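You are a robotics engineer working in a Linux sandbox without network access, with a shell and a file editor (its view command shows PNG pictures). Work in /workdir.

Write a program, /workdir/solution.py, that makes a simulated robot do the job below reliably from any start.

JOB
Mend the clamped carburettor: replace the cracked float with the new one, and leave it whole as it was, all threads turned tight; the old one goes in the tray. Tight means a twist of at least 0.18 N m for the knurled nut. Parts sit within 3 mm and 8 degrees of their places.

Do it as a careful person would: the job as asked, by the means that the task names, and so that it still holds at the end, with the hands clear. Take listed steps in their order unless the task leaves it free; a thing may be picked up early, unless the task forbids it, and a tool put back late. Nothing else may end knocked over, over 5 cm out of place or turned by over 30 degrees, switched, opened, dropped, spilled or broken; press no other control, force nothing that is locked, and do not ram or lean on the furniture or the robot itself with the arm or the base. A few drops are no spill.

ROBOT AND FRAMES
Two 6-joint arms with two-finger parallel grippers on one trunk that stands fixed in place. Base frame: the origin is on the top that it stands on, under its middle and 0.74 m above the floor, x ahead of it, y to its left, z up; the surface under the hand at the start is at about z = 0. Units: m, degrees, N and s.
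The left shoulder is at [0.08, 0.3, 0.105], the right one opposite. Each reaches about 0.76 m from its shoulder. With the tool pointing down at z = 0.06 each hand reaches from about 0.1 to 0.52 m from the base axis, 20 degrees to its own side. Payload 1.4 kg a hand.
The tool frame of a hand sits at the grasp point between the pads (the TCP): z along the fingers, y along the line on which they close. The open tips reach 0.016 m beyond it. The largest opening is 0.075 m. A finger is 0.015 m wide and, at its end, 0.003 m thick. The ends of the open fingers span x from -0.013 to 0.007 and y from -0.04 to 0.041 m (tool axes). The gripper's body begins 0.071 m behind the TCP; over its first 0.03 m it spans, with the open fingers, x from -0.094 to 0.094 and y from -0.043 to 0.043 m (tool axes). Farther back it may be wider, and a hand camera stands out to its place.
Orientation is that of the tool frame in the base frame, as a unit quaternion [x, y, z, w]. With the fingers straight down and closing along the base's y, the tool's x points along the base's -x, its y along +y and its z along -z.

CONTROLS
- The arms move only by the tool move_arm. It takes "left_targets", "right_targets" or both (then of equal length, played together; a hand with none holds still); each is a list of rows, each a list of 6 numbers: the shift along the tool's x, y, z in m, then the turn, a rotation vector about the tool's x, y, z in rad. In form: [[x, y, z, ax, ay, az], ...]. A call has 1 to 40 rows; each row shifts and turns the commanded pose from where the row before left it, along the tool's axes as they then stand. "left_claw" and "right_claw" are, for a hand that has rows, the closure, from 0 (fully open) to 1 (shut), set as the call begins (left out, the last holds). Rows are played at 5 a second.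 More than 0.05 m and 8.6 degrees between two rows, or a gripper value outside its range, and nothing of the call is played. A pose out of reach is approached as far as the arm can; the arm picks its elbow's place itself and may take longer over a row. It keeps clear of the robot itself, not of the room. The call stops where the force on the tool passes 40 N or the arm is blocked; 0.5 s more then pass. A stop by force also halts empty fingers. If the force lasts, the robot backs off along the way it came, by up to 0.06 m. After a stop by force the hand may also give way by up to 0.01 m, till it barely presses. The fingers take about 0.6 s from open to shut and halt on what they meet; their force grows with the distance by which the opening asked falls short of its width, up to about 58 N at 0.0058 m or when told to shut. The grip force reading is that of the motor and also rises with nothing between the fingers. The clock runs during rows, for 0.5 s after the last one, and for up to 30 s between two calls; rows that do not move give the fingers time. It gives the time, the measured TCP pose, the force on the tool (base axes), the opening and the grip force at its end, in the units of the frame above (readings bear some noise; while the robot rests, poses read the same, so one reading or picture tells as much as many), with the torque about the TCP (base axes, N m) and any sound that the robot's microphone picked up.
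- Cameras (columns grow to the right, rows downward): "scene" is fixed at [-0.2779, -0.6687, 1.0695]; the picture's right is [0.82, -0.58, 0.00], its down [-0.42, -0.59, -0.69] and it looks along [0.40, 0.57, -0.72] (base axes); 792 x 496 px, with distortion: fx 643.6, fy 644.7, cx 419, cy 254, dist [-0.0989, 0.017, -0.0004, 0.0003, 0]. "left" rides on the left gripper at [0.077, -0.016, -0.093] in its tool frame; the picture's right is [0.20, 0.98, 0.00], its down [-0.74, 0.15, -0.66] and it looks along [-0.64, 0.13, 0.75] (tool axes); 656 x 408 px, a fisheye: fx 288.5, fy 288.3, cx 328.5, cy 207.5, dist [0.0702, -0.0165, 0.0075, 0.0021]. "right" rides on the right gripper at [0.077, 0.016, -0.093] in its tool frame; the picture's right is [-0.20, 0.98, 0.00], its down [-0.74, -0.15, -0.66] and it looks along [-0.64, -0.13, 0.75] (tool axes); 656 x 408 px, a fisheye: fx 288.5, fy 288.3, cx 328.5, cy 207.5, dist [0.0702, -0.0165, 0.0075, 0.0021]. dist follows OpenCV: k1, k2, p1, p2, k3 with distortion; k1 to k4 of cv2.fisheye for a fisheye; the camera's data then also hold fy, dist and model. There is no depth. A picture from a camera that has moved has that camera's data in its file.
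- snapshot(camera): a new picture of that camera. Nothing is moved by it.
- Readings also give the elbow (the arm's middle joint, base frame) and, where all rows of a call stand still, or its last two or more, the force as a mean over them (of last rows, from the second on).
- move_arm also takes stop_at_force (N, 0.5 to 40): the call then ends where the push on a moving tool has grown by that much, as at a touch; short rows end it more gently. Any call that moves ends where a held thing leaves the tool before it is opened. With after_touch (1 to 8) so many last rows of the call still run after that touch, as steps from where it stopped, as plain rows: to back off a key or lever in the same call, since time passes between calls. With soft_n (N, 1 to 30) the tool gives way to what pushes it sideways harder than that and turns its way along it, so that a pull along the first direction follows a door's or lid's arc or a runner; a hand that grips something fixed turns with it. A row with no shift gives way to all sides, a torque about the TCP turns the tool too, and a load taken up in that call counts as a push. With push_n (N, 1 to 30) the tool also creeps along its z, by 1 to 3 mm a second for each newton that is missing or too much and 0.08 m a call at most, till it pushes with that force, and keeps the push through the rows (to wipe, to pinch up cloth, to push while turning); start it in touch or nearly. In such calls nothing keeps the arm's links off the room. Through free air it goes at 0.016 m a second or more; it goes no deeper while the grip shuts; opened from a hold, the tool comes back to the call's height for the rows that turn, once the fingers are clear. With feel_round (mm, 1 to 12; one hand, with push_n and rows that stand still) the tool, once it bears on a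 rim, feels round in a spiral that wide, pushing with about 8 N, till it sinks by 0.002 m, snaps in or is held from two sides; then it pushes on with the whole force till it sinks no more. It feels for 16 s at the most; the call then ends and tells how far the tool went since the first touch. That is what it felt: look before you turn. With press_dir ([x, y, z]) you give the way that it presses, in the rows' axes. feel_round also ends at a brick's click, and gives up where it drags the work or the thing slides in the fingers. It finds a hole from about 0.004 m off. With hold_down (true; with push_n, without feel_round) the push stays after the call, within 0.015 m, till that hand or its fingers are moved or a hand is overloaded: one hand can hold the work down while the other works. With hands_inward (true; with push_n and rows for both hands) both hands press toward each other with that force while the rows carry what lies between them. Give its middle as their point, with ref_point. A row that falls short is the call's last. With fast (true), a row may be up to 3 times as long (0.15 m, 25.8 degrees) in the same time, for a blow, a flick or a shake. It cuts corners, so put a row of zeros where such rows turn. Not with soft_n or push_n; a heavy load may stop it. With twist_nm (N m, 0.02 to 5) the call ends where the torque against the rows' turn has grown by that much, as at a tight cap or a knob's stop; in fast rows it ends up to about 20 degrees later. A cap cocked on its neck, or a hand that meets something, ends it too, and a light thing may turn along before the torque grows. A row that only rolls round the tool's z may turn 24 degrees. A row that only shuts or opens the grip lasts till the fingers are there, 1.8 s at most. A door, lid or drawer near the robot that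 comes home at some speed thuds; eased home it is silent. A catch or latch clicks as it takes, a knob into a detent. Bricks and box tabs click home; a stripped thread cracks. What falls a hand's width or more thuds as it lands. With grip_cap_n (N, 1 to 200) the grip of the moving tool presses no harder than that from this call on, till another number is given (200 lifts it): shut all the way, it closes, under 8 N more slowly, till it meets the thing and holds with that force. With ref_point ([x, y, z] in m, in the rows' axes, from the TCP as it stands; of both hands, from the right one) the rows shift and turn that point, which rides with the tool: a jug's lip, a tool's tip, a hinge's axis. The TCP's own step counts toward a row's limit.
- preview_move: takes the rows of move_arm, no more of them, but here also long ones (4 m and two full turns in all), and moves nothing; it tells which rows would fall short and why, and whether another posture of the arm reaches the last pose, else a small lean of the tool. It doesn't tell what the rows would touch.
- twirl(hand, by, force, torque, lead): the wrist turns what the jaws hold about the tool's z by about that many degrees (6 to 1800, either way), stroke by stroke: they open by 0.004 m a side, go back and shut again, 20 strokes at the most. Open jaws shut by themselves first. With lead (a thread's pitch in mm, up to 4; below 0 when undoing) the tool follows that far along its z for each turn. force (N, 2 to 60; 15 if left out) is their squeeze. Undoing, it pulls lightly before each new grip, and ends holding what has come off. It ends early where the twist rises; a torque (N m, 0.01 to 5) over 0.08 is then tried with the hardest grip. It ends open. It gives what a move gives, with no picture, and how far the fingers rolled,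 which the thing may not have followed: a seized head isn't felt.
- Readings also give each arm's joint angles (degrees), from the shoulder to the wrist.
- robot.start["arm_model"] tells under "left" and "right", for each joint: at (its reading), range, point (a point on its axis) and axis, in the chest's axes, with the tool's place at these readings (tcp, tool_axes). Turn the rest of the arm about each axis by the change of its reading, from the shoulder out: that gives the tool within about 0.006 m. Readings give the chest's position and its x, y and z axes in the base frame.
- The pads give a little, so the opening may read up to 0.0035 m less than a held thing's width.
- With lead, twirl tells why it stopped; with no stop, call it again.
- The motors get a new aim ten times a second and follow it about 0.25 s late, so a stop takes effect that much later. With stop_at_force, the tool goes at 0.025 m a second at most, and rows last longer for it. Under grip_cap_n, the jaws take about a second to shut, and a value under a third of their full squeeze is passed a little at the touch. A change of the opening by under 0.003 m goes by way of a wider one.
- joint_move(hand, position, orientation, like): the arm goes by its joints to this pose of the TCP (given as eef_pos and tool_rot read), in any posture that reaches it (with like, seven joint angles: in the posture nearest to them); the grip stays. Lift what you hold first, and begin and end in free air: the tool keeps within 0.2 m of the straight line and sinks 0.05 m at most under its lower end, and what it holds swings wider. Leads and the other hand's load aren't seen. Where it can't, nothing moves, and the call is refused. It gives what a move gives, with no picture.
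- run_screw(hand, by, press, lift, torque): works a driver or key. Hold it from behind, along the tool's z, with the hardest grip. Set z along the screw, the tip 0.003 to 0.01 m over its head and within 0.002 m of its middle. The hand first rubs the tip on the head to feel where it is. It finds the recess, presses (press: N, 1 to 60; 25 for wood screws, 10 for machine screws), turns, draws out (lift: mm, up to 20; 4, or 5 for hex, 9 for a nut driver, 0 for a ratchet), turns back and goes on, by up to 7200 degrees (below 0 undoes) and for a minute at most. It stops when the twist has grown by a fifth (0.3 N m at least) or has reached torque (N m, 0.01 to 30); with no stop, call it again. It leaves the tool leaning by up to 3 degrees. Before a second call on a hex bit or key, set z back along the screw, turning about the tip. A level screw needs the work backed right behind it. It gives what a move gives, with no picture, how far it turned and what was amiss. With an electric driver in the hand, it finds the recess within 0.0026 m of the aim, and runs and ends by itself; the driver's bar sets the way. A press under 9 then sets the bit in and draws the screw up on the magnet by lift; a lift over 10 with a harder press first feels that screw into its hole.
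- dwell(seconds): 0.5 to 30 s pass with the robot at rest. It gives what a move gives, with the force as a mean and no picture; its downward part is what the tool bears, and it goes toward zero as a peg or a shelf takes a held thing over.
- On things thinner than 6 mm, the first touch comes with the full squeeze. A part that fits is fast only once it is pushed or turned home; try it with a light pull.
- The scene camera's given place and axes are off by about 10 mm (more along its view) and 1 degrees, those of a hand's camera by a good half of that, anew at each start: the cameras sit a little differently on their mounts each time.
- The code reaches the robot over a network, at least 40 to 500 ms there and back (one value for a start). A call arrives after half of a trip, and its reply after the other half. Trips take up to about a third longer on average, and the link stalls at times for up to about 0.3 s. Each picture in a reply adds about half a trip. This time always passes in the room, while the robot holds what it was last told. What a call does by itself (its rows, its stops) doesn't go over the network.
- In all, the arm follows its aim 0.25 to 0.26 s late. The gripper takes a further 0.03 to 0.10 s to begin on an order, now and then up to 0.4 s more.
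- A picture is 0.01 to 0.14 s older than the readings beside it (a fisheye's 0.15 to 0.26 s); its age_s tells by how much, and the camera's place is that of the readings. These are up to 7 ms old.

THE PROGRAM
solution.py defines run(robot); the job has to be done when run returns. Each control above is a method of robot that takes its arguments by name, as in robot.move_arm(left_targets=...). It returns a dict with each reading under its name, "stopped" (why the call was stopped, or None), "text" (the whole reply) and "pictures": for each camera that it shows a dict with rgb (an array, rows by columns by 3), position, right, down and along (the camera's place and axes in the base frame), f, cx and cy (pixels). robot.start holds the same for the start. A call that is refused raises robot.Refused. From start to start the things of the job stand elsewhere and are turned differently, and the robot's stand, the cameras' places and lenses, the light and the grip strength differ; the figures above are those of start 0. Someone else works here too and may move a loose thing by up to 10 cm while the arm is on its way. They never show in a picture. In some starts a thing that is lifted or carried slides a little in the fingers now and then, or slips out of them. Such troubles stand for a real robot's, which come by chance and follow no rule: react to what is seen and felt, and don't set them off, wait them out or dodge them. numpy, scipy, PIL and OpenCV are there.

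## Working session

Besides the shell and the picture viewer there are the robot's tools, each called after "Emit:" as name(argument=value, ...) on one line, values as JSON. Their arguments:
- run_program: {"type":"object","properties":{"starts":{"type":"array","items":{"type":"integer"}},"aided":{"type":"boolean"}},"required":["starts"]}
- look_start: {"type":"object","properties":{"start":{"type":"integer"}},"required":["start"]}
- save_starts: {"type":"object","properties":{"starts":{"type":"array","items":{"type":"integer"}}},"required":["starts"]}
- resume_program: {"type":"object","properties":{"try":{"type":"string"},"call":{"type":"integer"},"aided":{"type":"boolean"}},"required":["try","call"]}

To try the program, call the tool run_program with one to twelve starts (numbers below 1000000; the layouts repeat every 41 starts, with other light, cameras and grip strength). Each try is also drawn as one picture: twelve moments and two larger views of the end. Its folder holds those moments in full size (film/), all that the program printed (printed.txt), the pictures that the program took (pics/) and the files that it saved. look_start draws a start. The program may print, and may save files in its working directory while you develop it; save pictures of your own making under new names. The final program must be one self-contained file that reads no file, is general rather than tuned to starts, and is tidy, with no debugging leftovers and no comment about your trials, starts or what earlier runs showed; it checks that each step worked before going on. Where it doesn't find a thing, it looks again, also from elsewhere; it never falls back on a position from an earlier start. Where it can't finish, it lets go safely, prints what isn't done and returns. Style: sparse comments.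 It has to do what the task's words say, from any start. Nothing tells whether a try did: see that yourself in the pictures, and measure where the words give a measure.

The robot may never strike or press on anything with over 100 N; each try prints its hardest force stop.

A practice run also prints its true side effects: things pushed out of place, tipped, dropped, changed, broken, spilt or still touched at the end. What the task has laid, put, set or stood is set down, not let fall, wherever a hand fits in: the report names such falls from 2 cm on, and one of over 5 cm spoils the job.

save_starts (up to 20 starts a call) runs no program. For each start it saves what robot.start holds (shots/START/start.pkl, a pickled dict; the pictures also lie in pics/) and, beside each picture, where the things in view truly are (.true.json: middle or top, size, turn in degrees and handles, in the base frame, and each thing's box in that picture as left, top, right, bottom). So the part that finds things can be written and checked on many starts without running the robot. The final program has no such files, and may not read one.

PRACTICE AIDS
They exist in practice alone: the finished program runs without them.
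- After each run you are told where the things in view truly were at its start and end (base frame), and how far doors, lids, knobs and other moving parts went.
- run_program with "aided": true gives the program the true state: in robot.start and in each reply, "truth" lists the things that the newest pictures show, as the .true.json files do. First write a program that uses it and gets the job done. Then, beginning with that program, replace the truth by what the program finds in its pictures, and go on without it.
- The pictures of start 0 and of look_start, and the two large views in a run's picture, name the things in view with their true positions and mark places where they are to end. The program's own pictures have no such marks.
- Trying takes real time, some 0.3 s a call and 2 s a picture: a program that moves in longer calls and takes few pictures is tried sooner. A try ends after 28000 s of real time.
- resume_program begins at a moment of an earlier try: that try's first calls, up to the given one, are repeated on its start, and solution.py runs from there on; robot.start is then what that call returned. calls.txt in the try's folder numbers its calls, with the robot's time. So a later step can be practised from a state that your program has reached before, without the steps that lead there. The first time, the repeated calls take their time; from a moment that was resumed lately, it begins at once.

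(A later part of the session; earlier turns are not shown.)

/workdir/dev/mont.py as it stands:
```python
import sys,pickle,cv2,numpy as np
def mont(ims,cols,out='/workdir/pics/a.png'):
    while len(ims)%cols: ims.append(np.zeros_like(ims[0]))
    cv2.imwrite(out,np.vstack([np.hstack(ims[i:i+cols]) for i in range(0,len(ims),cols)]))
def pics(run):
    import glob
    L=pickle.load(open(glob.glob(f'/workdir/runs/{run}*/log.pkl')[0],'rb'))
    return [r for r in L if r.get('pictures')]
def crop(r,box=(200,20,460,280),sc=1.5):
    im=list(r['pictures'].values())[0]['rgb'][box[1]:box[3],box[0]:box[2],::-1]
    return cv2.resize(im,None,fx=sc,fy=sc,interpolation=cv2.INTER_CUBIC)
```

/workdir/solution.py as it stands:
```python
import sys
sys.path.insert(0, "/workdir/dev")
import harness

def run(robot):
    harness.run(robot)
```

```bash
cd /workdir && cat src/g_job.py src/h_job.py; cat dev/build.sh dev/harness.py
```

```text
# ---------------------------------------------------------------- handling

SQUEEZE = 20


class Handler(Bench):
    """Taking parts up and setting them down."""

    def holding(self, arm, xy, z, yaw):
        """Tool pose that puts the load's underside at a place."""
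        return upright(xy, z, yaw) @ inv(arm.grip)

    def carb_stance(self, arm):
        return self.stance(arm, self.carb[:2, 3], (0.09, 0.138), 'carburettor')

    def carb_arms(self):
        """The arms that can work on the carburettor, the better one first."""
        ranked = sorted(self.arms, key=lambda a: self.carb_stance(a)[0] + 3 * dist(self.carb[:3, 3], a.chain.base))
        return ranked[:1] + [arm for arm in ranked[1:] if self.carb_stance(arm)[0] < 1.5]

    def table_arms(self, xy, thing):
        costs = [(self.stance(arm, xy, (0.02, 0.055), thing)[0], dist(xy, arm.chain.base), arm) for arm in self.arms]
        costs.sort(key=lambda c: c[0] + 10 * c[1])
        return [costs[0][2]] + [arm for cost, _, arm in costs[1:] if cost < 2]

    def grasp(self, arm, part, where, yaw):
        """Come down over a part that stands at a true pose, and close on it."""
        goal = down(where[:2, 3], where[2, 3] + part.hold, yaw)
        above = shifted(goal, UP * (part.height - part.hold + TIP + 4 * MM))
        arm.follow(line(arm.tool, above, 0.012) + line(above, goal, 6 * MM), opening=2 * part.radius + 0.028)
        dbg('grasp', part.name, 'miss', (arm.tool - goal)[:3, 3] * 1000)
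        if arm.tool[2, 3] - goal[2, 3] > 7 * MM or not arm.shut(part, SQUEEZE):
            arm.release()
            arm.glide(shifted(above, UP * 0.015), 0.012, free=False)
            raise Setback(f'the fingers missed the {part.name}')
        grip = inv(arm.tool) @ upright(where[:2, 3], where[2, 3], yaw)
        grip[:3, :3] = rot([0, rotvec(grip[:3, :3] @ np.diag([-1.0, 1, -1]))[1], 0]) @ np.diag([-1.0, 1, -1])
        grip[1, 3] = 0
        arm.load, arm.grip = part, grip

    def take_off(self, arm, part):
        xy, yaw = self.carb[:2, 3], self.carb_stance(arm)[1]
        self.travel(arm, down(xy, 0.145, yaw))
        self.gauge(self.sight(arm), part)
        self.grasp(arm, part, upright(xy, part.seat + part.lift), yaw)
        self.mounted.pop()
        arm.glide(self.holding(arm, xy, STUD_TOP + 0.012, yaw), 5 * MM)
        self.sight(arm)

    def pick(self, arm, part):
        if arm.side not in self.sighted:
            self.travel(arm, self.vantage(arm, self.carb[:2, 3]))
            self.sight(arm)
        self.travel(arm, self.vantage(arm, part.place, 0))
        found = self.spot_part(self.cover_fixtures(arm.look()), part, part.place, 0.13)
        if found is None:
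            self.seek(part)
            raise Setback(f'the {part.name} was not where it had been')
        part.place = found[:2, 3]
        if arm not in self.table_arms(part.place, part):
            raise Setback(f'the {part.name} is out of the {arm.side} hand\'s reach')
        yaw = self.stance(arm, part.place, (0.02, 0.055), part)[1]
        self.travel(arm, down(part.place, part.height + TIP + 0.025, yaw))
        found = self.spot_part(arm.look(), part, part.place, 0.02)
        if found is None:
            raise Setback(f'the {part.name} has been moved')
        self.grasp(arm, part, found, yaw)
        part.place = None

    def lower(self, arm, xy, floor, yaw):
        """Lower the load till it stands; False if something holds it up well above the floor."""
        poses = line(arm.tool, self.holding(arm, xy, floor + 0.012, yaw), 0.015)
        for depth in (-9 * MM, -16 * MM, -23 * MM):
            goal = self.holding(arm, xy, floor + depth, yaw)
            arm.follow(poses + line(poses[-1] if poses else arm.tool, goal, 3 * MM), free=False)
            height, poses = arm.carried[2, 3] - floor, []
            dbg('lower', depth, 'height', height * 1000, arm.force)
            if height - depth > (3 * MM if arm.force[2] > 3 else 7 * MM):
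                break
        arm.relax()
        return height < 9 * MM

    def park(self, arm, arms):
        """Set the load down on the bench, where these arms can reach it."""
        part = arm.load
        for _ in range(3):
            xy = self.free_spot(part, arms)
            yaw = self.stance(arm, xy, (part.hold, 0.06), part)[1]
            dbg('park', part.name, xy, yaw / DEG)
            self.travel(arm, down(xy, HIGH, yaw))
            view = self.cover_fixtures(arm.look())
            self.check_grip(arm, view)
            if self.bare(view, xy, part.radius + 0.018):
                break
            self.taken.append(xy)
        if not self.lower(arm, xy, 0, yaw):
            self.taken.append(xy)
            raise Setback(f'something lies where the {part.name} was to stand')
        part.place = arm.carried[:2, 3]
        arm.release()

    def obtain(self, part, arms):
        """Get a part into the hand of one of these arms, passing it over the bench if need be."""
        for _ in range(6):
            arm = next((arm for arm in self.arms if arm.load is part), None)
            if arm in arms:
                return arm
            if arm:
                self.park(arm, [arm, arms[0]])
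                continue
            if part.place is None and part not in self.mounted:
                self.seek(part)
            able = self.carb_arms() if part in self.mounted else self.table_arms(part.place, part)
            arm = next((arm for arm in able if arm in arms), able[0])
            (self.take_off if part in self.mounted else self.pick)(arm, part)
        raise GiveUp(f'the {part.name} cannot be brought within reach')

    def align(self, arm, z, yaw):
        """Bring the load over the stud from a little higher up; gives the point that was aimed at."""
        xy = self.carb[:2, 3]
        aim = xy.copy()
        for again in (True, True, False):
            high = self.holding(arm, aim, z + 8 * MM, yaw)
            arm.follow(line(arm.tool, high, 4 * MM) + line(high, self.holding(arm, aim, z, yaw), 2.7 * MM))
            miss = arm.carried[:2, 3] - xy
            dbg('align', miss * 1000, (arm.carried[2, 3] - z) * 1000)
            if np.linalg.norm(miss) < 1.1 * MM or not again:
                return aim
            aim -= 0.4 * miss

    def circle(self, arm, z, yaw):
        """Feel for the hole in a spiral, bearing lightly on the stud."""
        turns = np.linspace(0, 1, 25)[1:]
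        ring = (1 + 3.5 * turns) * MM * np.exp(6j * np.pi * turns)
        points = self.carb[:2, 3] + np.r_[np.c_[ring.real, ring.imag], np.zeros((2, 2))]
        arm.follow([self.holding(arm, xy, z, yaw) for xy in points], free=False)

    def put_on(self, part, entry):
        """Slide a part down over the stud; entry is its height where its hole meets the stud's top."""
        arm = self.obtain(part, self.carb_arms())
        xy, yaw = self.carb[:2, 3], self.carb_stance(arm)[1]
        self.travel(arm, self.holding(arm, xy, STUD_TOP + 0.014, yaw))
        self.sight(arm)
        if entry < STUD_TOP - 0.01:
            arm.glide(self.holding(arm, xy, entry + 0.02, yaw))
            self.sight(arm)
        aim = self.align(arm, entry + 5 * MM, yaw)
        arm.glide(self.holding(arm, aim, entry - 9 * MM, yaw), 2.5 * MM, free=False)
        dbg('entry', (arm.carried[:3, 3] - [*xy, 0]) * 1000, arm.force)
        if arm.carried[2, 3] > entry - 4.5 * MM:
            self.circle(arm, entry - 9 * MM, yaw)
            dbg('circled', (arm.carried[:3, 3] - [*xy, 0]) * 1000, arm.force)
        if arm.carried[2, 3] < entry - 4.5 * MM:
            arm.glide(self.holding(arm, xy, part.seat - 6 * MM, yaw), 4 * MM, free=False)
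        dbg('seat', (arm.carried[:3, 3] - [*xy, 0]) * 1000, arm.force)
        if arm.carried[2, 3] > part.seat + 4 * MM:
            raise Setback(f'the {part.name} does not go down over the stud')
        arm.relax()
        arm.release()
        part.lift = 0.0
        self.mounted.append(part)


# ---------------------------------------------------------------- the job

HARD = 45
STROKE = 200 * DEG
ADVANCE = 1 * MM * STROKE / (2 * np.pi)
THREAD = 6 * MM
NUT_GAP = 0.043
TWIST = 0.34


class Job(Handler):

    def __init__(self, robot):
        super().__init__(robot)
        self.idle_twists = [0.06]

    def reach_nut(self, arm, turn):
        """Measure the nut's height, and bring the open fingers round it."""
        xy, nut = self.carb[:2, 3], self.nut
        yaw = arm.chain.bearing(xy) + turn
        self.travel(arm, down(xy, HIGH, yaw))
        self.gauge(self.sight(arm), nut)
        arm.glide(down(xy, nut.seat + nut.lift + nut.hold + MM, yaw), 4 * MM, opening=NUT_GAP)

    def pinch_nut(self, arm, squeeze):
        if not arm.shut(self.nut, squeeze):
            raise Setback('the fingers missed the nut')

    def strokes(self, arm, way, squeezes, **options):
        """Turn the nut (way +1 screws it on); after each stroke, yields whether it went all the way."""
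        nut = self.nut
        for squeeze in squeezes:
            self.pinch_nut(arm, squeeze)
            sag = np.clip(nut.seat + nut.lift + nut.hold - arm.tool[2, 3], -3 * MM, 3 * MM)
            start = shifted(arm.command, UP * (0.6 * sag - way * ADVANCE))
            whole = arm.roll(way * STROKE, **options)
            dbg('stroke', way, 'lift', nut.lift * 1000, 'sag', sag * 1000, arm.force, arm.torque, (arm.tool - self.carb)[:2, 3] * 1000)
            nut.lift = np.clip(nut.lift - way * ADVANCE, 0, THREAD)
            yield whole
            back = [rolled(start, way * STROKE * share) for share in (1, 1, 1, 0.5, 0, 0)]
            if arm.astray or not arm.play(back, opening=NUT_GAP):
                raise Setback('the hand was held up at the nut')

    def comes_up(self, arm):
        """Pull lightly on the nut, and tell whether it follows."""
        z = arm.tool[2, 3]
        arm.glide(shifted(arm.tool, UP * 0.011), 3 * MM, free=False)
        dbg('pull', (arm.tool[2, 3] - z) * 1000, arm.force)
        return arm.tool[2, 3] - z > 3 * MM and arm.force[2] > -5

    def free_nut(self, arm):
        nut = self.nut
        self.reach_nut(arm, -STROKE / 2)
        for whole in self.strokes(arm, -1, [HARD] + [30] * 14):
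            z = arm.tool[2, 3]
            if whole and nut.lift > THREAD - 1.3 * ADVANCE and self.comes_up(arm):
                break
        else:
            raise Setback('the nut has not come off')
        arm.load, arm.grip = self.mounted.pop(), pose(np.diag([-1.0, 1, -1]), UP * (z - nut.seat - nut.lift))
        arm.glide(shifted(arm.tool, UP * 0.012), 4 * MM)
        self.sight(arm)

    def start_nut(self, arm):
        """Set the nut on the stud and give it its first turn."""
        xy, nut = self.carb[:2, 3], self.nut
        yaw = arm.chain.bearing(xy) + STROKE / 2
        self.travel(arm, self.holding(arm, xy, STUD_TOP + 0.014, yaw))
        self.sight(arm)
        aim = self.align(arm, STUD_TOP + 5 * MM, yaw)
        arm.glide(self.holding(arm, aim, STUD_TOP - 6 * MM, yaw), 2.5 * MM, free=False)
        dbg('nut down', (arm.carried[:3, 3] - [*xy, 0]) * 1000, arm.force)
        arm.play([rolled(arm.command, STROKE * k / 20) for k in range(1, 21)], twist_nm=0.2)
        if self.comes_up(arm):
            raise Setback('the thread did not catch')
        arm.relax()
        arm.release()
        nut.lift = THREAD - ADVANCE
        self.mounted.append(nut)

    def run_down(self, arm):
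        """Screw the nut on with a light grip, which slips before the thread can come to harm."""
        count = int(np.ceil(self.nut.lift / ADVANCE)) + 1
        for done, whole in enumerate(self.strokes(arm, 1, [SQUEEZE] * count, twist_nm=0.16), 1):
            if not whole or done == count:
                return arm.release()
            if self.nut.lift > MM:
                self.idle_twists.append(arm.torque[2])

    def tighten(self, arm):
        """Turn on in small steps till three readings running show the twist, over what a free nut takes."""
        self.pinch_nut(arm, HARD)
        idle, turned, readings = max(np.median(self.idle_twists), 0.04), 0, []
        while len(readings) < 3:
            twist = arm.torque[2] - idle
            dbg('tighten', turned / DEG, twist, idle, (arm.chain.solve(arm.command, arm.q, limited=False) - arm.q)[5] / DEG)
            readings = readings + [twist] if np.mean(readings + [twist]) > TWIST else []
            step = 0 if readings else np.clip((TWIST - twist) / 0.03, 2, 6) * DEG
            turned += step
            if turned > 100 * DEG or not arm.roll(step):
                raise Setback('the nut has not come tight')
        arm.release()
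        print(f'The nut took a twist of {np.mean(readings):.2f} N m.')

    def unscrew(self):
        arm = self.carb_arms()[0]
        if self.nut in self.mounted:
            self.free_nut(arm)
        self.park(self.obtain(self.nut, [arm]), [arm])

    def lift_cup(self):
        arms = self.carb_arms()[:1]
        self.park(self.obtain(self.cup, arms), arms)

    def scrapped(self, arm):
        """Look whether the cracked float lies in the tray."""
        view = self.find_tray(arm)
        found = view and self.spot_part(view, self.old, self.tray[:2, 3], 0.045)
        return found is not None and (np.abs(apply(inv(self.tray), found[:3, 3])[:2]) < [0.04, 0.03]).all()

    def scrap(self):
        if self.tray is None:
            self.seek_tray()
        arm = self.obtain(self.old, self.table_arms(self.tray[:2, 3], 'tray'))
        self.travel(arm, self.vantage(arm, self.tray[:2, 3], -0.02))
        if not self.find_tray(arm):
            self.seek_tray()
            raise Setback('the tray was not where it had been')
        xy = self.tray[:2, 3]
        if arm not in self.table_arms(xy, 'tray'):
            raise Setback(f'the tray is out of the {arm.side} hand\'s reach')
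        yaw = self.stance(arm, xy, (0.025, 0.06), 'tray')[1]
        self.travel(arm, down(xy, 0.09, yaw))
        if not self.find_tray(arm) or dist(xy, self.tray[:3, 3]) > 0.02:
            raise Setback('the tray has been moved')
        if not self.lower(arm, self.tray[:2, 3], TRAY_FLOOR, yaw):
            raise Setback('the float does not go into the tray')
        arm.release()
        self.old.place = arm.tool[:2, 3]
        arm.glide(down(xy, 0.11, yaw), 0.015)
        if not self.scrapped(arm):
            raise Setback('the cracked float is not seen in the tray')

    def fit(self, part, entry):
        if part not in self.mounted or part.lift > 3 * MM:
            self.put_on(part, entry)
        arm = self.nearest_hand(self.carb[:2, 3])
        self.travel(arm, down(self.carb[:2, 3], 0.145, self.carb_stance(arm)[1]))
        self.gauge(self.sight(arm), part)
        if part.lift > 3 * MM:
            raise Setback(f'the {part.name} does not sit on its seat')

    def nearest_hand(self, xy):
        return min(self.arms, key=lambda arm: dist(xy, arm.tool[:3, 3]))

    def fit_float(self):
        self.fit(self.new, STUD_TOP)

    def fit_cup(self):
        self.fit(self.cup, STUD_TOP - 0.0325)

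    def screw_on(self):
        nut, arm = self.nut, self.carb_arms()[0]
        if nut not in self.mounted:
            self.start_nut(self.obtain(nut, [arm]))
        self.reach_nut(arm, STROKE / 2)
        before = nut.lift
        self.run_down(arm)
        self.reach_nut(arm, 40 * DEG)
        if nut.lift > 1.5 * MM:
            if nut.lift > before - ADVANCE:
                self.free_nut(arm)
            raise Setback('the nut has not run down')
        self.tighten(arm)

    def check(self):
        arm = self.carb_arms()[0]
        self.travel(arm, down(self.carb[:2, 3], HIGH, self.carb_stance(arm)[1]))
        view = self.sight(arm)
        if not all(self.gauge(view, part) and part.lift < 2 * MM for part in (self.cup, self.nut)):
            print('The cup or the nut does not look seated.')
        self.withdraw(self.arms)

    def let_go(self):
        """Open the fingers where they are shut on no load."""
        for arm in self.arms:
            if arm.closed and not arm.load:
                arm.release()

    def abandon(self):
        """Set down what is held, and take the hands away."""
        self.let_go()
        for arm in self.arms:
            if arm.load:
                self.park(arm, [arm])
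        self.withdraw(self.arms)


STEPS = [('find the carburettor', Job.survey), ('unscrew the nut', Job.unscrew), ('lift off the cup', Job.lift_cup),
         ('put the cracked float in the tray', Job.scrap), ('fit the new float', Job.fit_float),
         ('fit the cup', Job.fit_cup), ('screw the nut tight', Job.screw_on), ('check the work', Job.check)]


def attempt(job, step):
    for _ in range(8):
        try:
            job.let_go()
            return step(job)
        except (Setback, job.robot.Refused) as setback:
            print(f'Trying again: {setback}.')
    raise GiveUp('too many tries went wrong')


def run(robot):
    job = Job(robot)
    for done, (_, step) in enumerate(STEPS):
        try:
            attempt(job, step)
        except GiveUp as reason:
            print(f'Stopped: {reason}. Not done: ' + '; '.join(name for name, _ in STEPS[done:]) + '.')
            with suppress(GiveUp):
                attempt(job, Job.abandon)
            return
    print('Done.')
#!/bin/bash
# build.sh 'args of harness.run' : development solution.py
cd /workdir; cat src/[a-z]_*.py > dev/built.py
printf 'import sys\nsys.path.insert(0, "/workdir/dev")\nimport harness\n%s\ndef run(robot):\n    harness.run(robot%s)\n' "$2" "$1" > solution.py
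python -c "import ast;ast.parse(open('dev/built.py').read())"
"""Development wrapper: logging, checkpoints."""
import sys, pickle, glob, os, time, traceback
sys.path.insert(0,'/workdir/dev')
import numpy as np
np.set_printoptions(precision=2,suppress=True,linewidth=170)
import built as B
KNOWN=('time_s','left_','right_','left joints','right joints','taken','chest','stopped','text','pictures','truth')
class Proxy:
    def __init__(s,robot,n=0):
        s.robot,s.start,s.Refused,s.n,s.t,s.truth,s.log=robot,robot.start,robot.Refused,n,robot.start.get('time_s',0),robot.start.get('truth'),[]
    def __getattr__(s,name):
        f=getattr(s.robot,name)
        def call(**kw):
            r=f(**kw); s.n+=1; s.t=r.get('time_s',s.t)
            if r.get('pictures'):
                s.picture=list(r['pictures'].values())[0]; s.truth=r.get('truth')
                if kw.get('camera')=='scene': s.log.append(dict(kind='scene',n=s.n,picture=s.picture,truth=s.truth))
            s.reply=r
            odd={k:v for k,v in r.items() if not k.startswith(KNOWN)}
            if odd or r.get('stopped'): B.dbg('REPLY',name,r.get('stopped'),odd)
            return r
        return call
def setup(proxy,state):
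    def dbg(*a): print('[%d %.0f]'%(proxy.n,proxy.t),*[round(float(x),3) if isinstance(x,(float,np.floating)) else x for x in a])
    def dbg_view(arm,view):
        job=state['job']; fr=sys._getframe(2)
        proxy.log.append(dict(kind='hand',n=proxy.n,caller=fr.f_code.co_name,caller2=fr.f_back.f_code.co_name,picture=proxy.picture,truth=proxy.truth,side=arm.side,tool=arm.tool,camera=arm.camera,width=arm.width,q=arm.q,offsets=arm.offsets,
            load=arm.load and arm.load.name,grip=arm.grip,carb=job.carb,leaflet=job.leaflet,mounted=[p.name for p in job.mounted],part=getattr(fr.f_locals.get('part'),'name',None),places={p.name:p.place for p in job.parts}))
        if proxy.truth: dbg('  truth',' '.join('%s%s%s'%(t['name'].split()[0][:5],np.round(np.array(t['centre'][:2]+t['foot_top_z'][:1])*1000).astype(int).tolist(),'T%d'%t['tilt'] if t['tilt']>1 else '') for t in proxy.truth if t['name'] in ('knurled nut','float cup','cracked float','new float','tray')))
    def dbg_follow(arm,Q,led,ok):
        state.setdefault('follows',[]).append(dict(n=proxy.n,side=arm.side,Q=np.array(Q),led=np.array(led),q=arm.q,ok=ok,force=arm.force,load=arm.load and arm.load.name))
    def dbg_held(job,arm):
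        tr={t['name']:t for t in proxy.truth or []}
        t=arm.load and tr.get({'nut':'knurled nut','cup':'float cup'}.get(arm.load.name,arm.load.name))
        if t and 'clamped carburettor' in tr:
            want=np.r_[np.array(t['centre'][:2])-tr['clamped carburettor']['centre'][:2],t['foot_top_z'][0]]
            err=B.apply(arm.carried,B.UP*arm.load.height/2)-B.UP*arm.load.height/2-job.carb[:3,3]-want
            dbg('  HELD ERR',arm.load.name,'tool axes',err@arm.tool[:3,:3]*1000)
    B.dbg,B.dbg_view,B.dbg_follow,B.dbg_held=dbg,dbg_view,dbg_follow,dbg_held
def save(job,proxy,k):
    job.robot=None
    for a in job.arms: a.robot=None
    pickle.dump((job,proxy.n,k),open(f'ck{k}.pkl','wb'))
    job.robot=proxy
    for a in job.arms: a.robot=proxy
    print('== checkpoint',k,'call',proxy.n,'t',proxy.t)
def run(robot,ck=None,extra=None,stop=99):
    state={}; proxy=Proxy(robot); setup(proxy,state); t0=time.time()
    try:
        if ck:
            job,proxy.n,first=pickle.load(open(glob.glob(f'/workdir/runs/{ck[0]}*/ck{ck[1]}.pkl')[0],'rb')); job.robot=proxy
            for a in job.arms: a.robot=proxy
            for p,f in zip(job.parts,B.make_parts()): f.place=p.place; f.lift=getattr(p,'lift',0.); p.__dict__.update(f.__dict__)
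        else: job,first=B.Job(proxy),0
        state['job']=job
        for k in range(first,min(stop,len(B.STEPS))):
            print('=====',B.STEPS[k][0],'real %.0f'%(time.time()-t0)); B.attempt(job,B.STEPS[k][1]); save(job,proxy,k+1)
        if extra: extra(job,proxy)
        print('FINISHED\n'+'\n'.join(state.get('setbacks',[])))
    except (B.GiveUp,B.Setback) as e: print('GAVE UP',e)
    except Exception: print(traceback.format_exc())
    finally:
        for e in proxy.log: e['picture']=dict(e['picture'],rgb=B.cv2.imencode('.png',np.ascontiguousarray(e['picture']['rgb']))[1])
        pickle.dump(proxy.log,open('log.pkl','wb')); pickle.dump(state.get('follows'),open('follows.pkl','wb')); print('real',time.time()-t0,'robot',proxy.t)
```

```bash
cd /workdir && ls runs | tail -8; ls runs/015_start5*; cat runs/015_start5*/printed.txt | cut -c1-200 | head -220
```

```text
009_start0
010_start0
011_start0
012_start0
013_start0
014_start0
015_start5
015_start7
calls.txt
ck1.pkl
ck2.pkl
ck3.pkl
ck4.pkl
ck5.pkl
ck6.pkl
ck7.pkl
ck8.pkl
film
film.png
follows.pkl
log.pkl
pics
printed.txt
solution.py
[0 0] camera left 0.945 [ -3.56   1.37   5.03 -10.68  -2.23  11.24]
[0 0] camera right 0.861 [-2.96  2.78  0.93 -2.98  2.61  0.25]
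===== find the carburettor real 0
[0 0] leaflet 0.811 [0.32 0.22] -98.0
[0 0] tray 1.0 [ 0.2  -0.22] plates [(np.float32(0.96), array([ 0.12, -0.04])), (np.float32(0.47), array([ 0.12, -0.06])), (np.float32(0.45), array([0.11, 0.01]))]
[3 8] leaflet 0.832 [0.32 0.22] -98.0
[3 8] tray 1.0 [ 0.2  -0.22] plates [(np.float32(0.97), array([ 0.12, -0.04])), (np.float32(0.48), array([ 0.12, -0.06])), (np.float32(0.46), array([0.11, 0.01]))]
[5 15]   truth new[243, 88, 0] float[129, -35, 66] knurl[129, -35, 99] tray[214, -211, 0]
[5 15] plate 0.718 [ 0.12 -0.03] 97.5
[5 15] carb fit 3 0.88 [0.99 0.65 0.99] 335
[5 15] carb fit 3 0.89 [0.99 0.66 0.99] 335
[5 15] carb [ 0.13 -0.04] 93.419 [0.   0.41 0.41 0.39 0.51 0.01]
[5 15] new float 0.856 [0.24 0.08]
== checkpoint 1 call 5 t 14.7
===== unscrew the nut real 11
[7 20]   truth new[243, 88, 0] float[129, -35, 66] knurl[129, -35, 99] tray[214, -211, 0]
[7 20] carb fit 3 0.85 [0.86 0.62 0.99] 391
[7 20] sight right moved [ 0.11 -1.55  1.52] offsets [-0.47 -0.39  0.94  0.05  0.02 -0.69]
[7 20] gauge nut 0.838 80 [ 0.    0.   -0.05]
[9 24] shut nut 0.025
[10 27] stroke -1 lift -0.053 sag -0.783 [-1.7  0.6  2.8] [ 0.42 -0.11 -0.08] [-0.34  0.45]
[12 32] shut nut 0.025
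[13 35] stroke -1 lift 0.502 sag 0.862 [0.5 0.2 1.3] [ 0.41 -0.13 -0.06] [ 4.52 -0.29]
[15 40] shut nut 0.025
[16 43] stroke -1 lift 1.058 sag -0.565 [-0.8  0.8  1.5] [ 0.31 -0.09 -0.1 ] [1.63 0.24]
[18 48] shut nut 0.025
[19 51] stroke -1 lift 1.614 sag 0.198 [-0.1  0.3  0.8] [ 0.35 -0.14  0.01] [ 4.13 -0.28]
[21 57] shut nut 0.025
[22 60] stroke -1 lift 2.169 sag 0.254 [-1.1  0.8  1.7] [ 0.24 -0.07 -0.06] [1.05 0.25]
[24 65] shut nut 0.025
[25 68] stroke -1 lift 2.725 sag -0.199 [-0.3  0.7  1.8] [ 0.38 -0.15 -0.04] [ 3.73 -0.06]
[27 74] shut nut 0.025
[28 76] stroke -1 lift 3.28 sag 1.256 [-1.7  0.7  1.3] [ 0.36 -0.07 -0.04] [2.12 0.25]
[30 82] shut nut 0.025
[31 85] stroke -1 lift 3.836 sag 0.204 [0.  0.  0.4] [ 0.36 -0.09 -0.05] [ 3.43 -0.35]
[33 90] shut nut 0.025
[34 93] stroke -1 lift 4.391 sag -0.917 [-0.7  0.4  3. ] [ 0.31 -0.06 -0.03] [2.14 0.18]
[36 98] shut nut 0.025
[37 102] stroke -1 lift 4.947 sag 0.324 [-0.7  0.8  1.5] [ 0.38 -0.14 -0.05] [ 2.44 -0.03]
[38 103] pull 0.046 [ 1.2 -2.4 -9.4]
[40 108] shut nut 0.025
[41 111] stroke -1 lift 5.502 sag -0.307 [ 0.  -0.2  2.6] [ 0.28 -0.06 -0.01] [2.24 0.08]
[42 113] pull 0.452 [  0.6  -2.1 -10.1]
[44 118] shut nut 0.025
[45 121] stroke -1 lift 6.0 sag -0.223 [0.3 2.1 2.7] [ 0.08 -0.01 -0.05] [3.42 0.17]
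[46 123] pull 9.513 [ 0.3 -0.4 -0.8]
[48 125]   truth new[243, 88, 0] float[129, -35, 66] knurl[129, -37, 126]T2 tray[214, -211, 0]
[48 125] grip nut [0.95] [-2.25 -0.07 20.66] [ 2.25 -0.07  1.79  0.11  0.83  0.  ]
[48 125] carb fit 2 0.9 [0.44 0.79 0.99] 325
[48 125] sight right moved [-0.82  0.39 -1.6 ] offsets [ 0.29 -0.34  1.42 -0.49  0.94  0.34]
[48 125]   HELD ERR nut tool axes [ 0.69 -0.15 -0.67]
[48 125] park nut [ 0.28 -0.1 ] 42.301
[50 131]   truth new[243, 88, 0] float[129, -35, 66] knurl[283, -95, 130]T2 tray[214, -211, 0]
[50 131] grip nut [0.91] [-2.67  0.04 23.14] [ 0.42  0.11 -2.49 -0.14  1.48  0.  ]
[50 131] bare 1.0 [ 5.71 10.57 13.6  18.5 ]
[51 135] lower -0.009 height -2.935 [-0.5 -0.4  4.6]
== checkpoint 2 call 53 t 136.8
===== lift off the cup real 156
[55 141]   truth new[243, 88, 0] float[129, -35, 66] knurl[282, -95, 0] tray[214, -211, 0]
[55 141] carb fit 2 0.9 [0.8  0.8  0.99] 355
[55 141] sight right moved [ 1.33  0.24 -0.01] offsets [-0.08  0.31  0.76  0.08  0.61 -0.23]
[55 141] gauge cup 0.837 147 [-0.    0.    0.16]
[56 143] grasp cup miss [-0.51 -0.91 -2.62]
[57 145] shut cup 0.051
[59 149]   truth new[243, 88, 0] float[129, -36, 115] knurl[282, -95, 0] crack[129, -35, 66] tray[214, -211, 0]
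[59 149] grip cup [0.87 0.8 ] [-1.98 -0.14 23.47] [  0.89  -0.14  -1.     0.96 -11.99  -0.  ]
[59 149] carb fit 1 0.99 [0.   1.   0.99] 253
[59 149] sight right moved [-0.22  0.16  0.46] offsets [0.06 0.26 0.71 0.1  0.82 0.03]
[59 149]   HELD ERR cup tool axes [-1.41 -0.32  0.56]
[59 149] park cup [ 0.26 -0.36] -16.681
[61 154]   truth new[243, 88, 0] float[267, -362, 129]T2 knurl[282, -95, 0] tray[214, -211, 0]
[61 154] grip cup [0.8 1. ] [-2.14 -0.19 23.79] [ 0.15 -0.05 -0.32  0.24  5.84  0.  ]
[61 154] bare 0.984 [ 6.04 10.86 13.91 21.23]
[62 158] lower -0.009 height -4.929 [-0.5 -1.3  5.4]
== checkpoint 3 call 64 t 159.9
===== put the cracked float in the tray real 178
[66 166]   truth new[243, 88, 0] float[263, -359, 0] knurl[282, -95, 0] crack[129, -35, 66] tray[214, -211, 0]
[66 166] carb fit 1 0.97 [0.76 1.   1.  ] 303
[66 166] sight right moved [-0.12 -0.64  0.19] offsets [-0.04 -0.01  0.95 -0.01  0.65 -0.07]
[66 166] gauge cracked float 0.861 108 [-0.09  0.28 -0.13]
[67 169] grasp cracked float miss [-0.01  1.83  0.77]
[68 171] shut cracked float 0.039
[70 174]   truth new[243, 88, 0] float[263, -359, 0] knurl[282, -95, 0] crack[129, -36, 113] tray[214, -211, 0]
[70 174] grip cracked float [0.87 0.73] [ 1.36 -0.22 25.27] [  0.59  -0.22  -0.52   2.47 -15.36   0.  ]
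[70 174] carb fit 0 1.0 [1.   1.   0.99] 284
[70 174] sight right moved [ 0.2   0.55 -0.32] offsets [ 0.02  0.15  0.84 -0.02  0.78  0.  ]
[70 174]   HELD ERR cracked float tool axes [-1.42 -0.58 -0.08]
[72 178]   truth new[243, 88, 0] float[263, -359, 0] knurl[282, -95, 0] crack[218, -206, 129] tray[214, -211, 0]
[72 178] grip cracked float [0.95 0.85] [ 1.32 -0.03 25.33] [ 0.05  0.19 -0.06  1.73  0.19  0.  ]
[72 178] tray 0.912 0.68 172 [ 213.87 -217.22   -5.69]
[74 181]   truth new[243, 88, 0] float[263, -359, 0] knurl[282, -95, 0] crack[214, -215, 68] tray[214, -211, 0]
[74 181] grip cracked float [0.88 0.85] [ 1.32 -0.06 25.31] [-0.   -0.03  0.02  1.37  0.87 -0.  ]
[74 181] tray 0.792 0.711 187 [ 215.89 -216.     -5.62]
[75 184] lower -0.009 height -4.677 [0.2 0.4 5.5]
[79 188]   truth new[243, 88, 0] float[263, -359, 0] knurl[282, -95, 0] crack[218, -212, 4] tray[214, -211, 0]
[79 188] tray 1.0 0.46 211 [ 213.57 -216.23   -7.91]
[79 188] spot cracked float 0.99 [0.9  0.83] 138 [ 214.43 -217.86    1.33]
== checkpoint 4 call 79 t 188.4
===== fit the new float real 207
[82 199]   truth new[243, 88, 0] float[263, -359, 0] knurl[282, -95, 0] crack[218, -212, 4] tray[214, -211, 0]
[82 199] plate 0.739 [ 0.12 -0.05] 97.5
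[82 199] carb fit 0 0.95 [0.81 1.   0.97] 291
[82 199] carb fit 0 0.95 [0.81 1.   0.97] 291
[82 199] sight left moved [11.91  3.65  2.74] offsets [-0.58  2.95 -4.1   4.26  2.4  -2.92]
[84 203]   truth new[243, 88, 0] float[263, -359, 0] knurl[282, -95, 0] crack[218, -212, 4] tray[214, -211, 0]
[84 203] spot new float 1.0 [0.79 0.94] 115 [246.35  87.34   3.7 ]
[86 208]   truth new[243, 88, 0] float[263, -359, 0] knurl[282, -95, 0] crack[218, -212, 4] tray[214, -211, 0]
[86 208] spot new float 1.0 [0.4  0.34] 158 [244.6   79.01   0.87]
Trying again: the new float has been moved.
[88 214]   truth new[243, 88, 0] float[263, -359, 0] knurl[282, -95, 0] crack[218, -212, 4] tray[214, -211, 0]
[88 214] spot new float 1.0 [0.72 0.74] 115 [247.    88.66   2.18]
[90 219]   truth new[243, 88, 0] float[263, -359, 0] knurl[282, -95, 0] crack[218, -212, 4] tray[214, -211, 0]
[90 219] spot new float 1.0 [0.41 0.47] 159 [243.91  77.73   0.2 ]
Trying again: the new float has been moved.
[92 224]   truth new[243, 88, 0] float[263, -359, 0] knurl[282, -95, 0] crack[218, -212, 4] tray[214, -211, 0]
[92 224] spot new float 1.0 [0.75 0.83] 115 [247.07  88.54   2.27]
[94 230]   truth new[243, 88, 0] float[263, -359, 0] knurl[282, -95, 0] crack[218, -212, 4] tray[214, -211, 0]
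[94 230] spot new float 1.0 [0.91 0.65] 163 [246.78  82.81   5.49]
[95 232] grasp new float miss [ 0.05  1.2  -0.59]
[96 234] shut new float 0.039
[98 241]   truth new[131, -36, 123] float[263, -359, 0] knurl[282, -95, 0] crack[218, -212, 4] tray[214, -211, 0]
[98 241] grip new float [0.88 0.63] [-2.96  0.17 24.16] [  2.13   0.17  -1.54  -1.85 -13.8    0.  ]
[98 241] carb fit 0 0.97 [0.81 1.   0.98] 292
[98 241] sight left moved [0.67 0.94 0.55] offsets [-0.67  2.74 -3.92  4.26  2.49 -2.99]
[98 241]   HELD ERR new float tool axes [-0.59 -0.05 -1.06]
[99 243] align [ 0.22 -1.17] 2.649
[100 245] align [ 0.42 -0.62] 1.208
[101 248] entry [ 0.5  -0.15 95.21] [-0.3 -1.2  0.7]
[102 250] seat [-0.19 -1.12 67.24] [ 1.  -0.3  5.6]
[106 254]   truth new[129, -34, 66] float[263, -359, 0] knurl[282, -95, 0] crack[218, -212, 4] tray[214, -211, 0]
[106 254] carb fit 1 0.98 [0.93 1.   0.99] 301
[106 254] sight left moved [-0.24  0.07 -0.47] offsets [-0.68  2.42 -3.37  3.78  2.35 -3.11]
[106 254] gauge new float 0.776 107 [ 0.62 -0.1   0.32]
== checkpoint 5 call 106 t 254.3
===== fit the cup real 268
[109 263]   truth new[129, -34, 66] float[263, -359, 0] knurl[282, -95, 0] crack[218, -212, 4] tray[214, -211, 0]
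[109 263] spot cup 1.0 [0.86 1.  ] 133 [ 255.35 -362.85   -4.02]
[111 266]   truth new[129, -34, 66] float[263, -359, 0] knurl[282, -95, 0] crack[218, -212, 4] tray[214, -211, 0]
[111 266] spot cup 1.0 [0.88 1.  ] 180 [ 257.71 -362.76   -5.67]
[112 269] grasp cup miss [ 0.12  0.36 -0.48]
[113 271] shut cup 0.051
[115 277]   truth new[129, -34, 66] float[125, -37, 124] knurl[282, -95, 0] crack[218, -212, 4] tray[214, -211, 0]
[115 277] grip cup [0.74 0.87] [-0.24 -0.03 24.91] [ 0.26 -0.03 -0.4  -3.72  2.96  0.  ]
[115 277] carb fit 1 1.0 [0.   1.   0.99] 242
[115 277] sight right moved [-0.3  -0.39  0.31] offsets [-0.03  0.08  0.86  0.06  0.58 -0.21]
[115 277]   HELD ERR cup tool axes [-2.   -0.57  0.69]
[117 279]   truth new[129, -34, 66] float[127, -36, 95]T2 knurl[282, -95, 0] crack[218, -212, 4] tray[214, -211, 0]
[117 279] grip cup [0.59 0.74] [-0.62 -0.21 25.18] [ 0.38 -0.18 -0.27 -2.98 -3.64 -0.  ]
[117 279] carb fit 1 1.0 [0. 1. 1.] 258
[117 279] sight right moved [ 0.12 -0.16 -0.01] offsets [ 0.02  0.18  0.77  0.19  0.72 -0.14]
[117 279]   HELD ERR cup tool axes [-1.95 -0.65  1.  ]
[118 281] align [-0.06  1.86] 1.487
[119 283] align [ 1.19 -0.19] 1.311
[120 285] align [1.   0.01] 1.311
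[121 288] entry [ 0.64  1.16 67.09] [-0.6 -0.7 -0.4]
[122 289] seat [ 0.24  1.72 64.39] [-0.1  0.2  2.5]
[126 293]   truth new[129, -36, 66] float[129, -36, 66] knurl[282, -95, 0] crack[218, -212, 4] tray[214, -211, 0]
[126 293] carb fit 2 0.82 [0.67 0.65 1.  ] 349
[126 293] sight right moved [ 0.46  1.14 -0.23] offsets [ 0.09  0.18  0.77 -0.1   0.94  0.05]
[126 293] gauge cup 0.722 151 [ 0.   -0.03  0.21]
== checkpoint 6 call 126 t 293.1
===== screw the nut tight real 315
[128 296]   truth new[129, -36, 66] float[129, -36, 66] knurl[282, -95, 0] crack[218, -212, 4] tray[214, -211, 0]
[128 296] spot nut 0.99 [0.84] 50 [ 281.52 -101.36   -1.72]
[130 299]   truth new[129, -36, 66] float[129, -36, 66] knurl[282, -95, 0] crack[218, -212, 4] tray[214, -211, 0]
[130 299] spot nut 0.99 [0.93] 75 [ 280.38 -100.25   -2.11]
[131 301] grasp nut miss [1.03 0.61 1.41]
[132 304] shut nut 0.025
[134 311]   truth new[129, -36, 66] float[129, -36, 66] knurl[127, -37, 114] crack[218, -212, 4] tray[214, -211, 0]
[134 311] grip nut [0.92] [ 1.02 -0.11 25.18] [ 0.24 -0.11 -2.78  0.    5.44  0.  ]
[134 311] carb fit 2 0.9 [0.   0.78 1.  ] 335
[134 311] sight right moved [-1.59 -0.81 -0.58] offsets [ 0.55 -0.06  1.18 -0.29  1.16  0.49]
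[134 311]   HELD ERR nut tool axes [ 0.42 -0.37 -0.42]
[135 313] align [-0.97  0.54] -0.663
[136 315] align [-0.77  0.09] -0.856
[137 317] nut down [  0.61   0.45 105.46] [1.1 2.5 6.6]
[139 324] pull 0.33 [-1.4 -1.  -9.3]
[143 334]   truth new[129, -36, 66] float[129, -36, 66] knurl[129, -35, 105] crack[218, -212, 4] tray[214, -211, 0]
[143 334] carb fit 3 0.9 [1.   0.65 0.99] 402
[143 334] sight right moved [-0.44 -0.12  0.37] offsets [ 0.82 -0.15  1.23 -0.37  1.45  1.02]
[143 334] gauge nut 0.915 82 [ 0.01 -0.    5.31]
[145 338] shut nut 0.025
[146 341] stroke 1 lift 5.309 sag -0.863 [0.3 0.3 0.6] [ 0.19 -0.07  0.05] [-1.84  1.8 ]
[148 346] shut nut 0.025
[149 350] stroke 1 lift 4.754 sag 0.169 [0.8 1.8 0.6] [ 0.31 -0.07  0.03] [-3.95  2.65]
[151 356] shut nut 0.025
[152 359] stroke 1 lift 4.198 sag 0.815 [-1.1  1.8  0.4] [ 0.23 -0.08  0.04] [-2.07  2.15]
[154 365] shut nut 0.025
[155 369] stroke 1 lift 3.643 sag 0.165 [-0.4  1.2  0.1] [ 0.28 -0.08  0.08] [-3.15  2.25]
[157 374] shut nut 0.025
[158 378] stroke 1 lift 3.087 sag -0.275 [1.  1.5 0. ] [ 0.21 -0.05  0.07] [-2.37  2.05]
[160 383] shut nut 0.025
[161 387] stroke 1 lift 2.532 sag 0.37 [0.1 0.8 0.3] [ 0.3  -0.04  0.08] [-2.67  1.93]
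[163 392] shut nut 0.025
[164 396] stroke 1 lift 1.976 sag 1.204 [-0.9  1.6  0.1] [ 0.23 -0.08  0.06] [-3.05  2.11]
[166 402] shut nut 0.025
[167 406] stroke 1 lift 1.42 sag -0.776 [ 0.6  1.4 -0.2] [ 0.32 -0.06  0.03] [-3.5   2.61]
[169 411] shut nut 0.025
[170 414] stroke 1 lift 0.865 sag 0.928 [0.6 1.3 0.8] [ 0.24 -0.06  0.06] [-1.69  1.6 ]
[172 420] shut nut 0.025
[173 424] stroke 1 lift 0.309 sag -1.269 [-0.2  1.5  0.1] [ 0.26 -0.04  0.1 ] [-3.29  2.31]
[175 429] shut nut 0.025
[176 430] REPLY move_arm stopped in row 3 (right hand): the torque grew by the amount asked; the commanded pose is now the measured one {}
[176 430] stroke 1 lift 0.0 sag 0.026 [-1.4  1.   3.8] [ 0.14 -0.12 -0.17] [-0.96 -0.36]
[181 437]   truth new[129, -36, 66] float[129, -35, 66] knurl[129, -35, 99] crack[218, -212, 4] tray[214, -211, 0]
[181 437] carb fit 3 0.96 [1.   0.9  0.99] 368
[181 437] sight right moved [0.75 0.11 0.19] offsets [0.54 0.23 0.77 0.14 1.03 0.03]
[181 437] gauge nut 0.962 79 [-0.   -0.   -0.08]
[183 441] shut nut 0.025
[183 441] tighten 0.0 -0.11 0.06 -0.428
[184 442] tighten 6.0 0.18 0.06 2.487
[185 443] tighten 11.333 0.21 0.06 2.51
[186 445] tighten 15.667 0.34 0.06 3.179
[187 446] tighten 17.667 0.33 0.06 3.286
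[188 448] tighten 19.667 0.37 0.06 3.579
[189 449] tighten 19.667 0.31 0.06 3.215
[190 450] tighten 21.667 0.45 0.06 3.57
[191 452] tighten 21.667 0.38 0.06 3.146
[192 453] tighten 21.667 0.32 0.06 3.011
The nut took a twist of 0.38 N m.
```

```bash
cd /workdir && cat runs/015_start7*/printed.txt | cut -c1-220 | tail -75; cat dev/core.py dev/st.py summ.py; nproc; free -g
```

```text
===== lift off the cup real 171
[55 154]   truth new[289, 132, 0] float[225, 5, 66] knurl[137, 137, 0] tray[175, -202, 0]
[55 154] carb fit 2 0.84 [0.7  0.83 0.87] 369
[55 154] sight left moved [-0.65 -0.87 -2.6 ] offsets [-0.08 -0.12  0.87 -0.29 -2.52  0.32]
[55 154] gauge cup 0.858 148 [0.03 0.08 0.18]
[56 157] grasp cup miss [-2.06 -0.34 -3.77]
[57 159] shut cup 0.051
[59 163]   truth new[289, 132, 0] float[225, 5, 120] knurl[137, 137, 0] crack[226, 5, 66] tray[175, -202, 0]
[59 163] grip cup [0.81 0.93] [-3.11  0.09 22.15] [ 1.97  0.09 -1.01 -6.62  7.51 -0.  ]
[59 163] carb fit 1 0.94 [0.   1.   0.91] 268
[59 163] sight left moved [-1.15  1.46  1.21] offsets [ 0.02 -0.89  1.64 -0.62 -2.38  0.46]
[59 163]   HELD ERR cup tool axes [-1.33 -0.06 -0.13]
[59 163] park cup [0.22 0.22] -26.622
[61 167]   truth new[289, 132, 0] float[228, 219, 134] knurl[137, 137, 0] crack[226, 5, 66] tray[175, -202, 0]
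[61 167] grip cup [0.97 0.  ] [-4.65  0.31 19.6 ] [ 1.55  0.2   2.55 -0.23 -0.84 -0.  ]
[61 167] bare 1.0 [ 3.43  6.81  9.09 19.72]
[62 172] lower -0.009 height -3.376 [-0.3  0.1  6.2]
== checkpoint 3 call 64 t 174.5
===== put the cracked float in the tray real 196
[67 186]   truth new[289, 132, 0] float[221, 220, 0] knurl[137, 137, 0] crack[226, 5, 66] tray[175, -202, 0]
[67 186] plate 0.832 [0.22 0.04] 75.0
[67 186] carb fit 1 0.98 [0.88 1.   0.99] 309
[67 186] carb fit 1 0.98 [0.88 1.   0.99] 309
[67 186] sight right moved [  6.83 -14.67   2.36] offsets [-2.02  2.51 -3.35  5.44 -0.06 -1.69]
[67 186] gauge cracked float 0.818 110 [-0.46 -0.17  0.44]
[68 190] grasp cracked float miss [-0.17  1.26 -5.05]
[69 192] shut cracked float 0.04
[71 196]   truth new[289, 132, 0] float[221, 220, 0] knurl[137, 137, 0] crack[227, 6, 119] tray[175, -202, 0]
[71 196] grip cracked float [0.92 0.66] [-2.43 -0.11 18.61] [  3.3   -0.11   0.4    1.93 -33.75  -0.  ]
[71 196] carb fit 0 0.98 [0.79 1.   0.99] 297
[71 196] sight right moved [ 0.24 -1.53 -0.25] offsets [-2.08  2.5  -3.23  5.63  0.16 -1.61]
[71 196]   HELD ERR cracked float tool axes [-0.2   0.52  0.16]
[73 200]   truth new[289, 132, 0] float[221, 220, 0] knurl[137, 137, 0] crack[198, -181, 126] tray[175, -202, 0]
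[73 200] grip cracked float [0.96 0.84] [-2.29 -0.11 18.44] [-0.13 -0.    0.18  0.26  0.11  0.  ]
[73 200] tray 0.708 0.86 164 [ 170.57 -200.52    6.33]
[75 205]   truth new[289, 132, 0] float[221, 220, 0] knurl[137, 137, 0] crack[175, -206, 61] tray[175, -202, 0]
[75 205] grip cracked float [0.88 0.82] [-2.4  -0.08 18.46] [ 0.1   0.03 -0.03  2.   -3.55 -0.  ]
[75 205] tray 0.75 0.502 211 [ 159.64 -205.43    6.95]
[76 209] lower -0.009 height 8.75 [-3.4  1.1 20.9]
[80 214]   truth new[289, 132, 0] float[221, 220, 0] knurl[137, 137, 0] crack[164, -213, 4] tray[168, -203, 0]
[80 214] tray 0.911 0.616 219 [ 158.55 -197.16    2.72]
[80 214] spot cracked float 0.8 [0.83 0.86] 159 [ 156.37 -208.69   15.66]
[80 214] spot cracked float 0.69 [0.16 0.29] 129 [ 200.34 -166.84   -1.76]
[80 214] spot cracked float 0.67 [0.19 0.25] 153 [ 201.77 -238.55   -4.67]
Trying again: the cracked float is not seen in the tray.
[82 219]   truth new[289, 132, 0] float[221, 220, 0] knurl[137, 137, 0] crack[164, -213, 4] tray[168, -203, 0]
[82 219] spot cracked float 0.87 [0.67 0.68] 132 [ 158.65 -211.76   10.87]
[83 222] REPLY move_arm None {'right hand out of reach, approached as far as the arm can': "row 7 (row 7: the arm would meet the robot's body; short by 0.01 m and 0.0 degrees)"}
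Trying again: the arm was held up.
[87 228]   truth new[289, 132, 0] float[221, 220, 0] knurl[137, 137, 0] crack[164, -213, 4] tray[168, -203, 0]
[87 228] spot cracked float 0.87 [0.74 0.59] 131 [ 158.67 -212.06    7.64]
[88 231] REPLY move_arm None {'right hand out of reach, approached as far as the arm can': "row 7 (row 7: the arm would meet the robot's body; short by 0.011 m and 0.0 degrees)"}
Trying again: the arm was held up.
[92 237]   truth new[289, 132, 0] float[221, 220, 0] knurl[137, 137, 0] crack[164, -213, 4] tray[168, -203, 0]
[92 237] spot cracked float 0.89 [0.68 0.76] 134 [ 156.92 -211.59   13.26]
[93 240] REPLY move_arm None {'right hand out of reach, approached as far as the arm can': "row 7 (row 7: the arm would meet the robot's body; short by 0.011 m and 0.0 degrees)"}
Trying again: the arm was held up.
[97 246]   truth new[289, 132, 0] float[221, 220, 0] knurl[137, 137, 0] crack[164, -213, 4] tray[168, -203, 0]
[97 246] spot cracked float 0.88 [0.69 0.59] 131 [ 158.95 -211.28    8.83]
[98 249] REPLY move_arm None {'right hand out of reach, approached as far as the arm can': "row 7 (row 7: the arm would meet the robot's body; short by 0.006 m and 0.0 degrees)"}
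Trying again: the arm was held up.
[102 255]   truth new[289, 132, 0] float[221, 220, 0] knurl[137, 137, 0] crack[164, -213, 4] tray[168, -203, 0]
[102 255] spot cracked float 0.87 [0.7  0.66] 131 [ 158.51 -211.44    8.59]
[103 258] REPLY move_arm None {'right hand out of reach, approached as far as the arm can': "row 7 (row 7: the arm would meet the robot's body; short by 0.01 m and 0.0 degrees)"}
Trying again: the arm was held up.
[107 264]   truth new[289, 132, 0] float[221, 220, 0] knurl[137, 137, 0] crack[164, -213, 4] tray[168, -203, 0]
[107 264] spot cracked float 0.87 [0.71 0.63] 132 [ 159.25 -211.57    7.96]
[108 266] REPLY move_arm None {'right hand out of reach, approached as far as the arm can': "row 7 (row 7: the arm would meet the robot's body; short by 0.011 m and 0.0 degrees)"}
Trying again: the arm was held up.
[112 272]   truth new[289, 132, 0] float[221, 220, 0] knurl[137, 137, 0] crack[164, -213, 4] tray[168, -203, 0]
[112 272] spot cracked float 0.87 [0.68 0.68] 132 [ 158.47 -211.5    10.08]
[113 275] REPLY move_arm None {'right hand out of reach, approached as far as the arm can': "row 7 (row 7: the arm would meet the robot's body; short by 0.01 m and 0.0 degrees)"}
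Trying again: the arm was held up.
GAVE UP too many tries went wrong
real 287.4312448501587 robot 275.3
import glob as _g
for _f in sorted(_g.glob('/workdir/src/[a-z]_*.py')): exec(compile(open(_f).read(),_f,'exec'))
import pickle, json
np.set_printoptions(precision=2,suppress=True,linewidth=170)
def dbg(*a): print(*a)
def read(r,h): return pose(Rotation.from_quat(r[h+'_tool_rot']).as_matrix(),r[h+'_eef_pos'])
def draw(v,items,sc=2,gamma=.8):
    im=cv2.resize((255*(v.rgb[:,:,::-1]/255.)**gamma).astype(np.uint8),None,fx=sc,fy=sc,interpolation=cv2.INTER_CUBIC)
    for uv,col in items:
        for u in uv: cv2.circle(im,tuple(np.round((u+.5)*sc-.5).astype(int)),1,col,-1)
    return im
def fitpts(f): return np.vstack([f.view.pixels(f.T,e[0]) for e in f.visible()])
def around(im,uv,sc,half):
    c=((uv.min(0)+uv.max(0))/2*sc).astype(int); im=cv2.copyMakeBorder(im,half,half,half,half,0)
    c=np.clip(c,0,[im.shape[1]-2*half,im.shape[0]-2*half])
    return im[c[1]:c[1]+2*half,c[0]:c[0]+2*half].copy()
from mont import mont, pics, crop
def dbg_view(*a): pass
dbg_follow=dbg_held=dbg_view
def load(run):
    out=[]
    for f in sorted(_g.glob(f'/workdir/runs/{run}*/log.pkl')):
        for e in pickle.load(open(f,'rb')):
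            if 'picture' in e: e['run']=f.split('/')[-2]; out.append(e)
    return out
def view_of(e):
    v=View(dict(e['picture'],rgb=cv2.imdecode(e['picture']['rgb'],1)))
    if e['kind']=='hand': v.T=e['tool']@e['camera']; cover_fingers(v,inv(e['camera']),e['width'])
    return v
from core import *
def truth(s):
    d={}
    for c in ('scene','left','right'):
        for t in json.load(open(f'/workdir/shots/{s}/pics/000_{c}.true.json'))['things']: d[t['name']]=t
    return d
def tray(s):
    for k in (s,s+41,s-41):
        if 0<=k<60:
            d=truth(k)
            if 'scrap' in d: return d['scrap']['top'],d['scrap']['yaw']
            if 'tray' in d: return d['tray']['centre'],d['tray']['yaw']
    return [np.nan]*3,0
def start(s): return pickle.load(open(f'/workdir/shots/{s}/start.pkl','rb'))
if __name__=='__main__':
  mins={}
  for s in range(41):
    d=truth(s)
    c=np.array(d['clamped carburettor']['centre']); 
    f=np.array(d['new float']['centre']) if 'new float' in d else np.full(3,np.nan)
    t=np.array(tray(s)[0]); L=d.get('carburettor leaflet',dict(centre=[np.nan]*3,yaw=0))
    TL=upright(L['centre'],0,L['yaw']*DEG)
    lf=apply(inv(TL),f); lc=apply(inv(TL),c)
    bl,br=(.06,.3),(.06,-.3)
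    print(s,'carb',c[:2],'dL %.2f dR %.2f'%(dist(c,bl),dist(c,br)),'float',f[:2],'dL %.2f dR %.2f'%(dist(f,bl),dist(f,br)),'tray',t[:2],'dL %.2f dR %.2f'%(dist(t,bl),dist(t,br)),'c-t %.2f f-t %.2f'%(dist(c,t),dist(f,t)),'leaf f',(lf[:2]+[0,.0965]),'c',(lc[:2]+[0,.0965]))
    for n,t in d.items():
        p=t.get('centre',t.get('top')); mins.setdefault(n,[]).append(p)
  for n,v in mins.items(): v=np.array(v); print(n,len(v),v.min(0),v.max(0))
import pickle, json, numpy as np, glob
names=set()
for s in range(60):
    d=pickle.load(open(f'shots/{s}/start.pkl','rb'))
    T={}
    for c in ['scene','left','right']:
        for t in json.load(open(f'shots/{s}/pics/000_{c}.true.json'))['things']:
            T.setdefault(t['name'],t); names.add(t['name'])
    g=lambda n:(T[n].get('centre') or T[n].get('top'))[:2]+[T[n].get('yaw')] if n in T else None
    print(s,'carb',g('clamped carburettor'),'new',g('new float'),'scrap',g('scrap'),'leaf',g('carburettor leaflet'),'cam',np.round(d['pictures']['scene']['position'],2), d['pictures']['scene']['rgb'].shape[:2], round(d['pictures']['scene']['f']))
print(names)
2
               total        used        free      shared  buff/cache   available
Mem:               3           0           3           0           0           3
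Swap:              0           0           0
```

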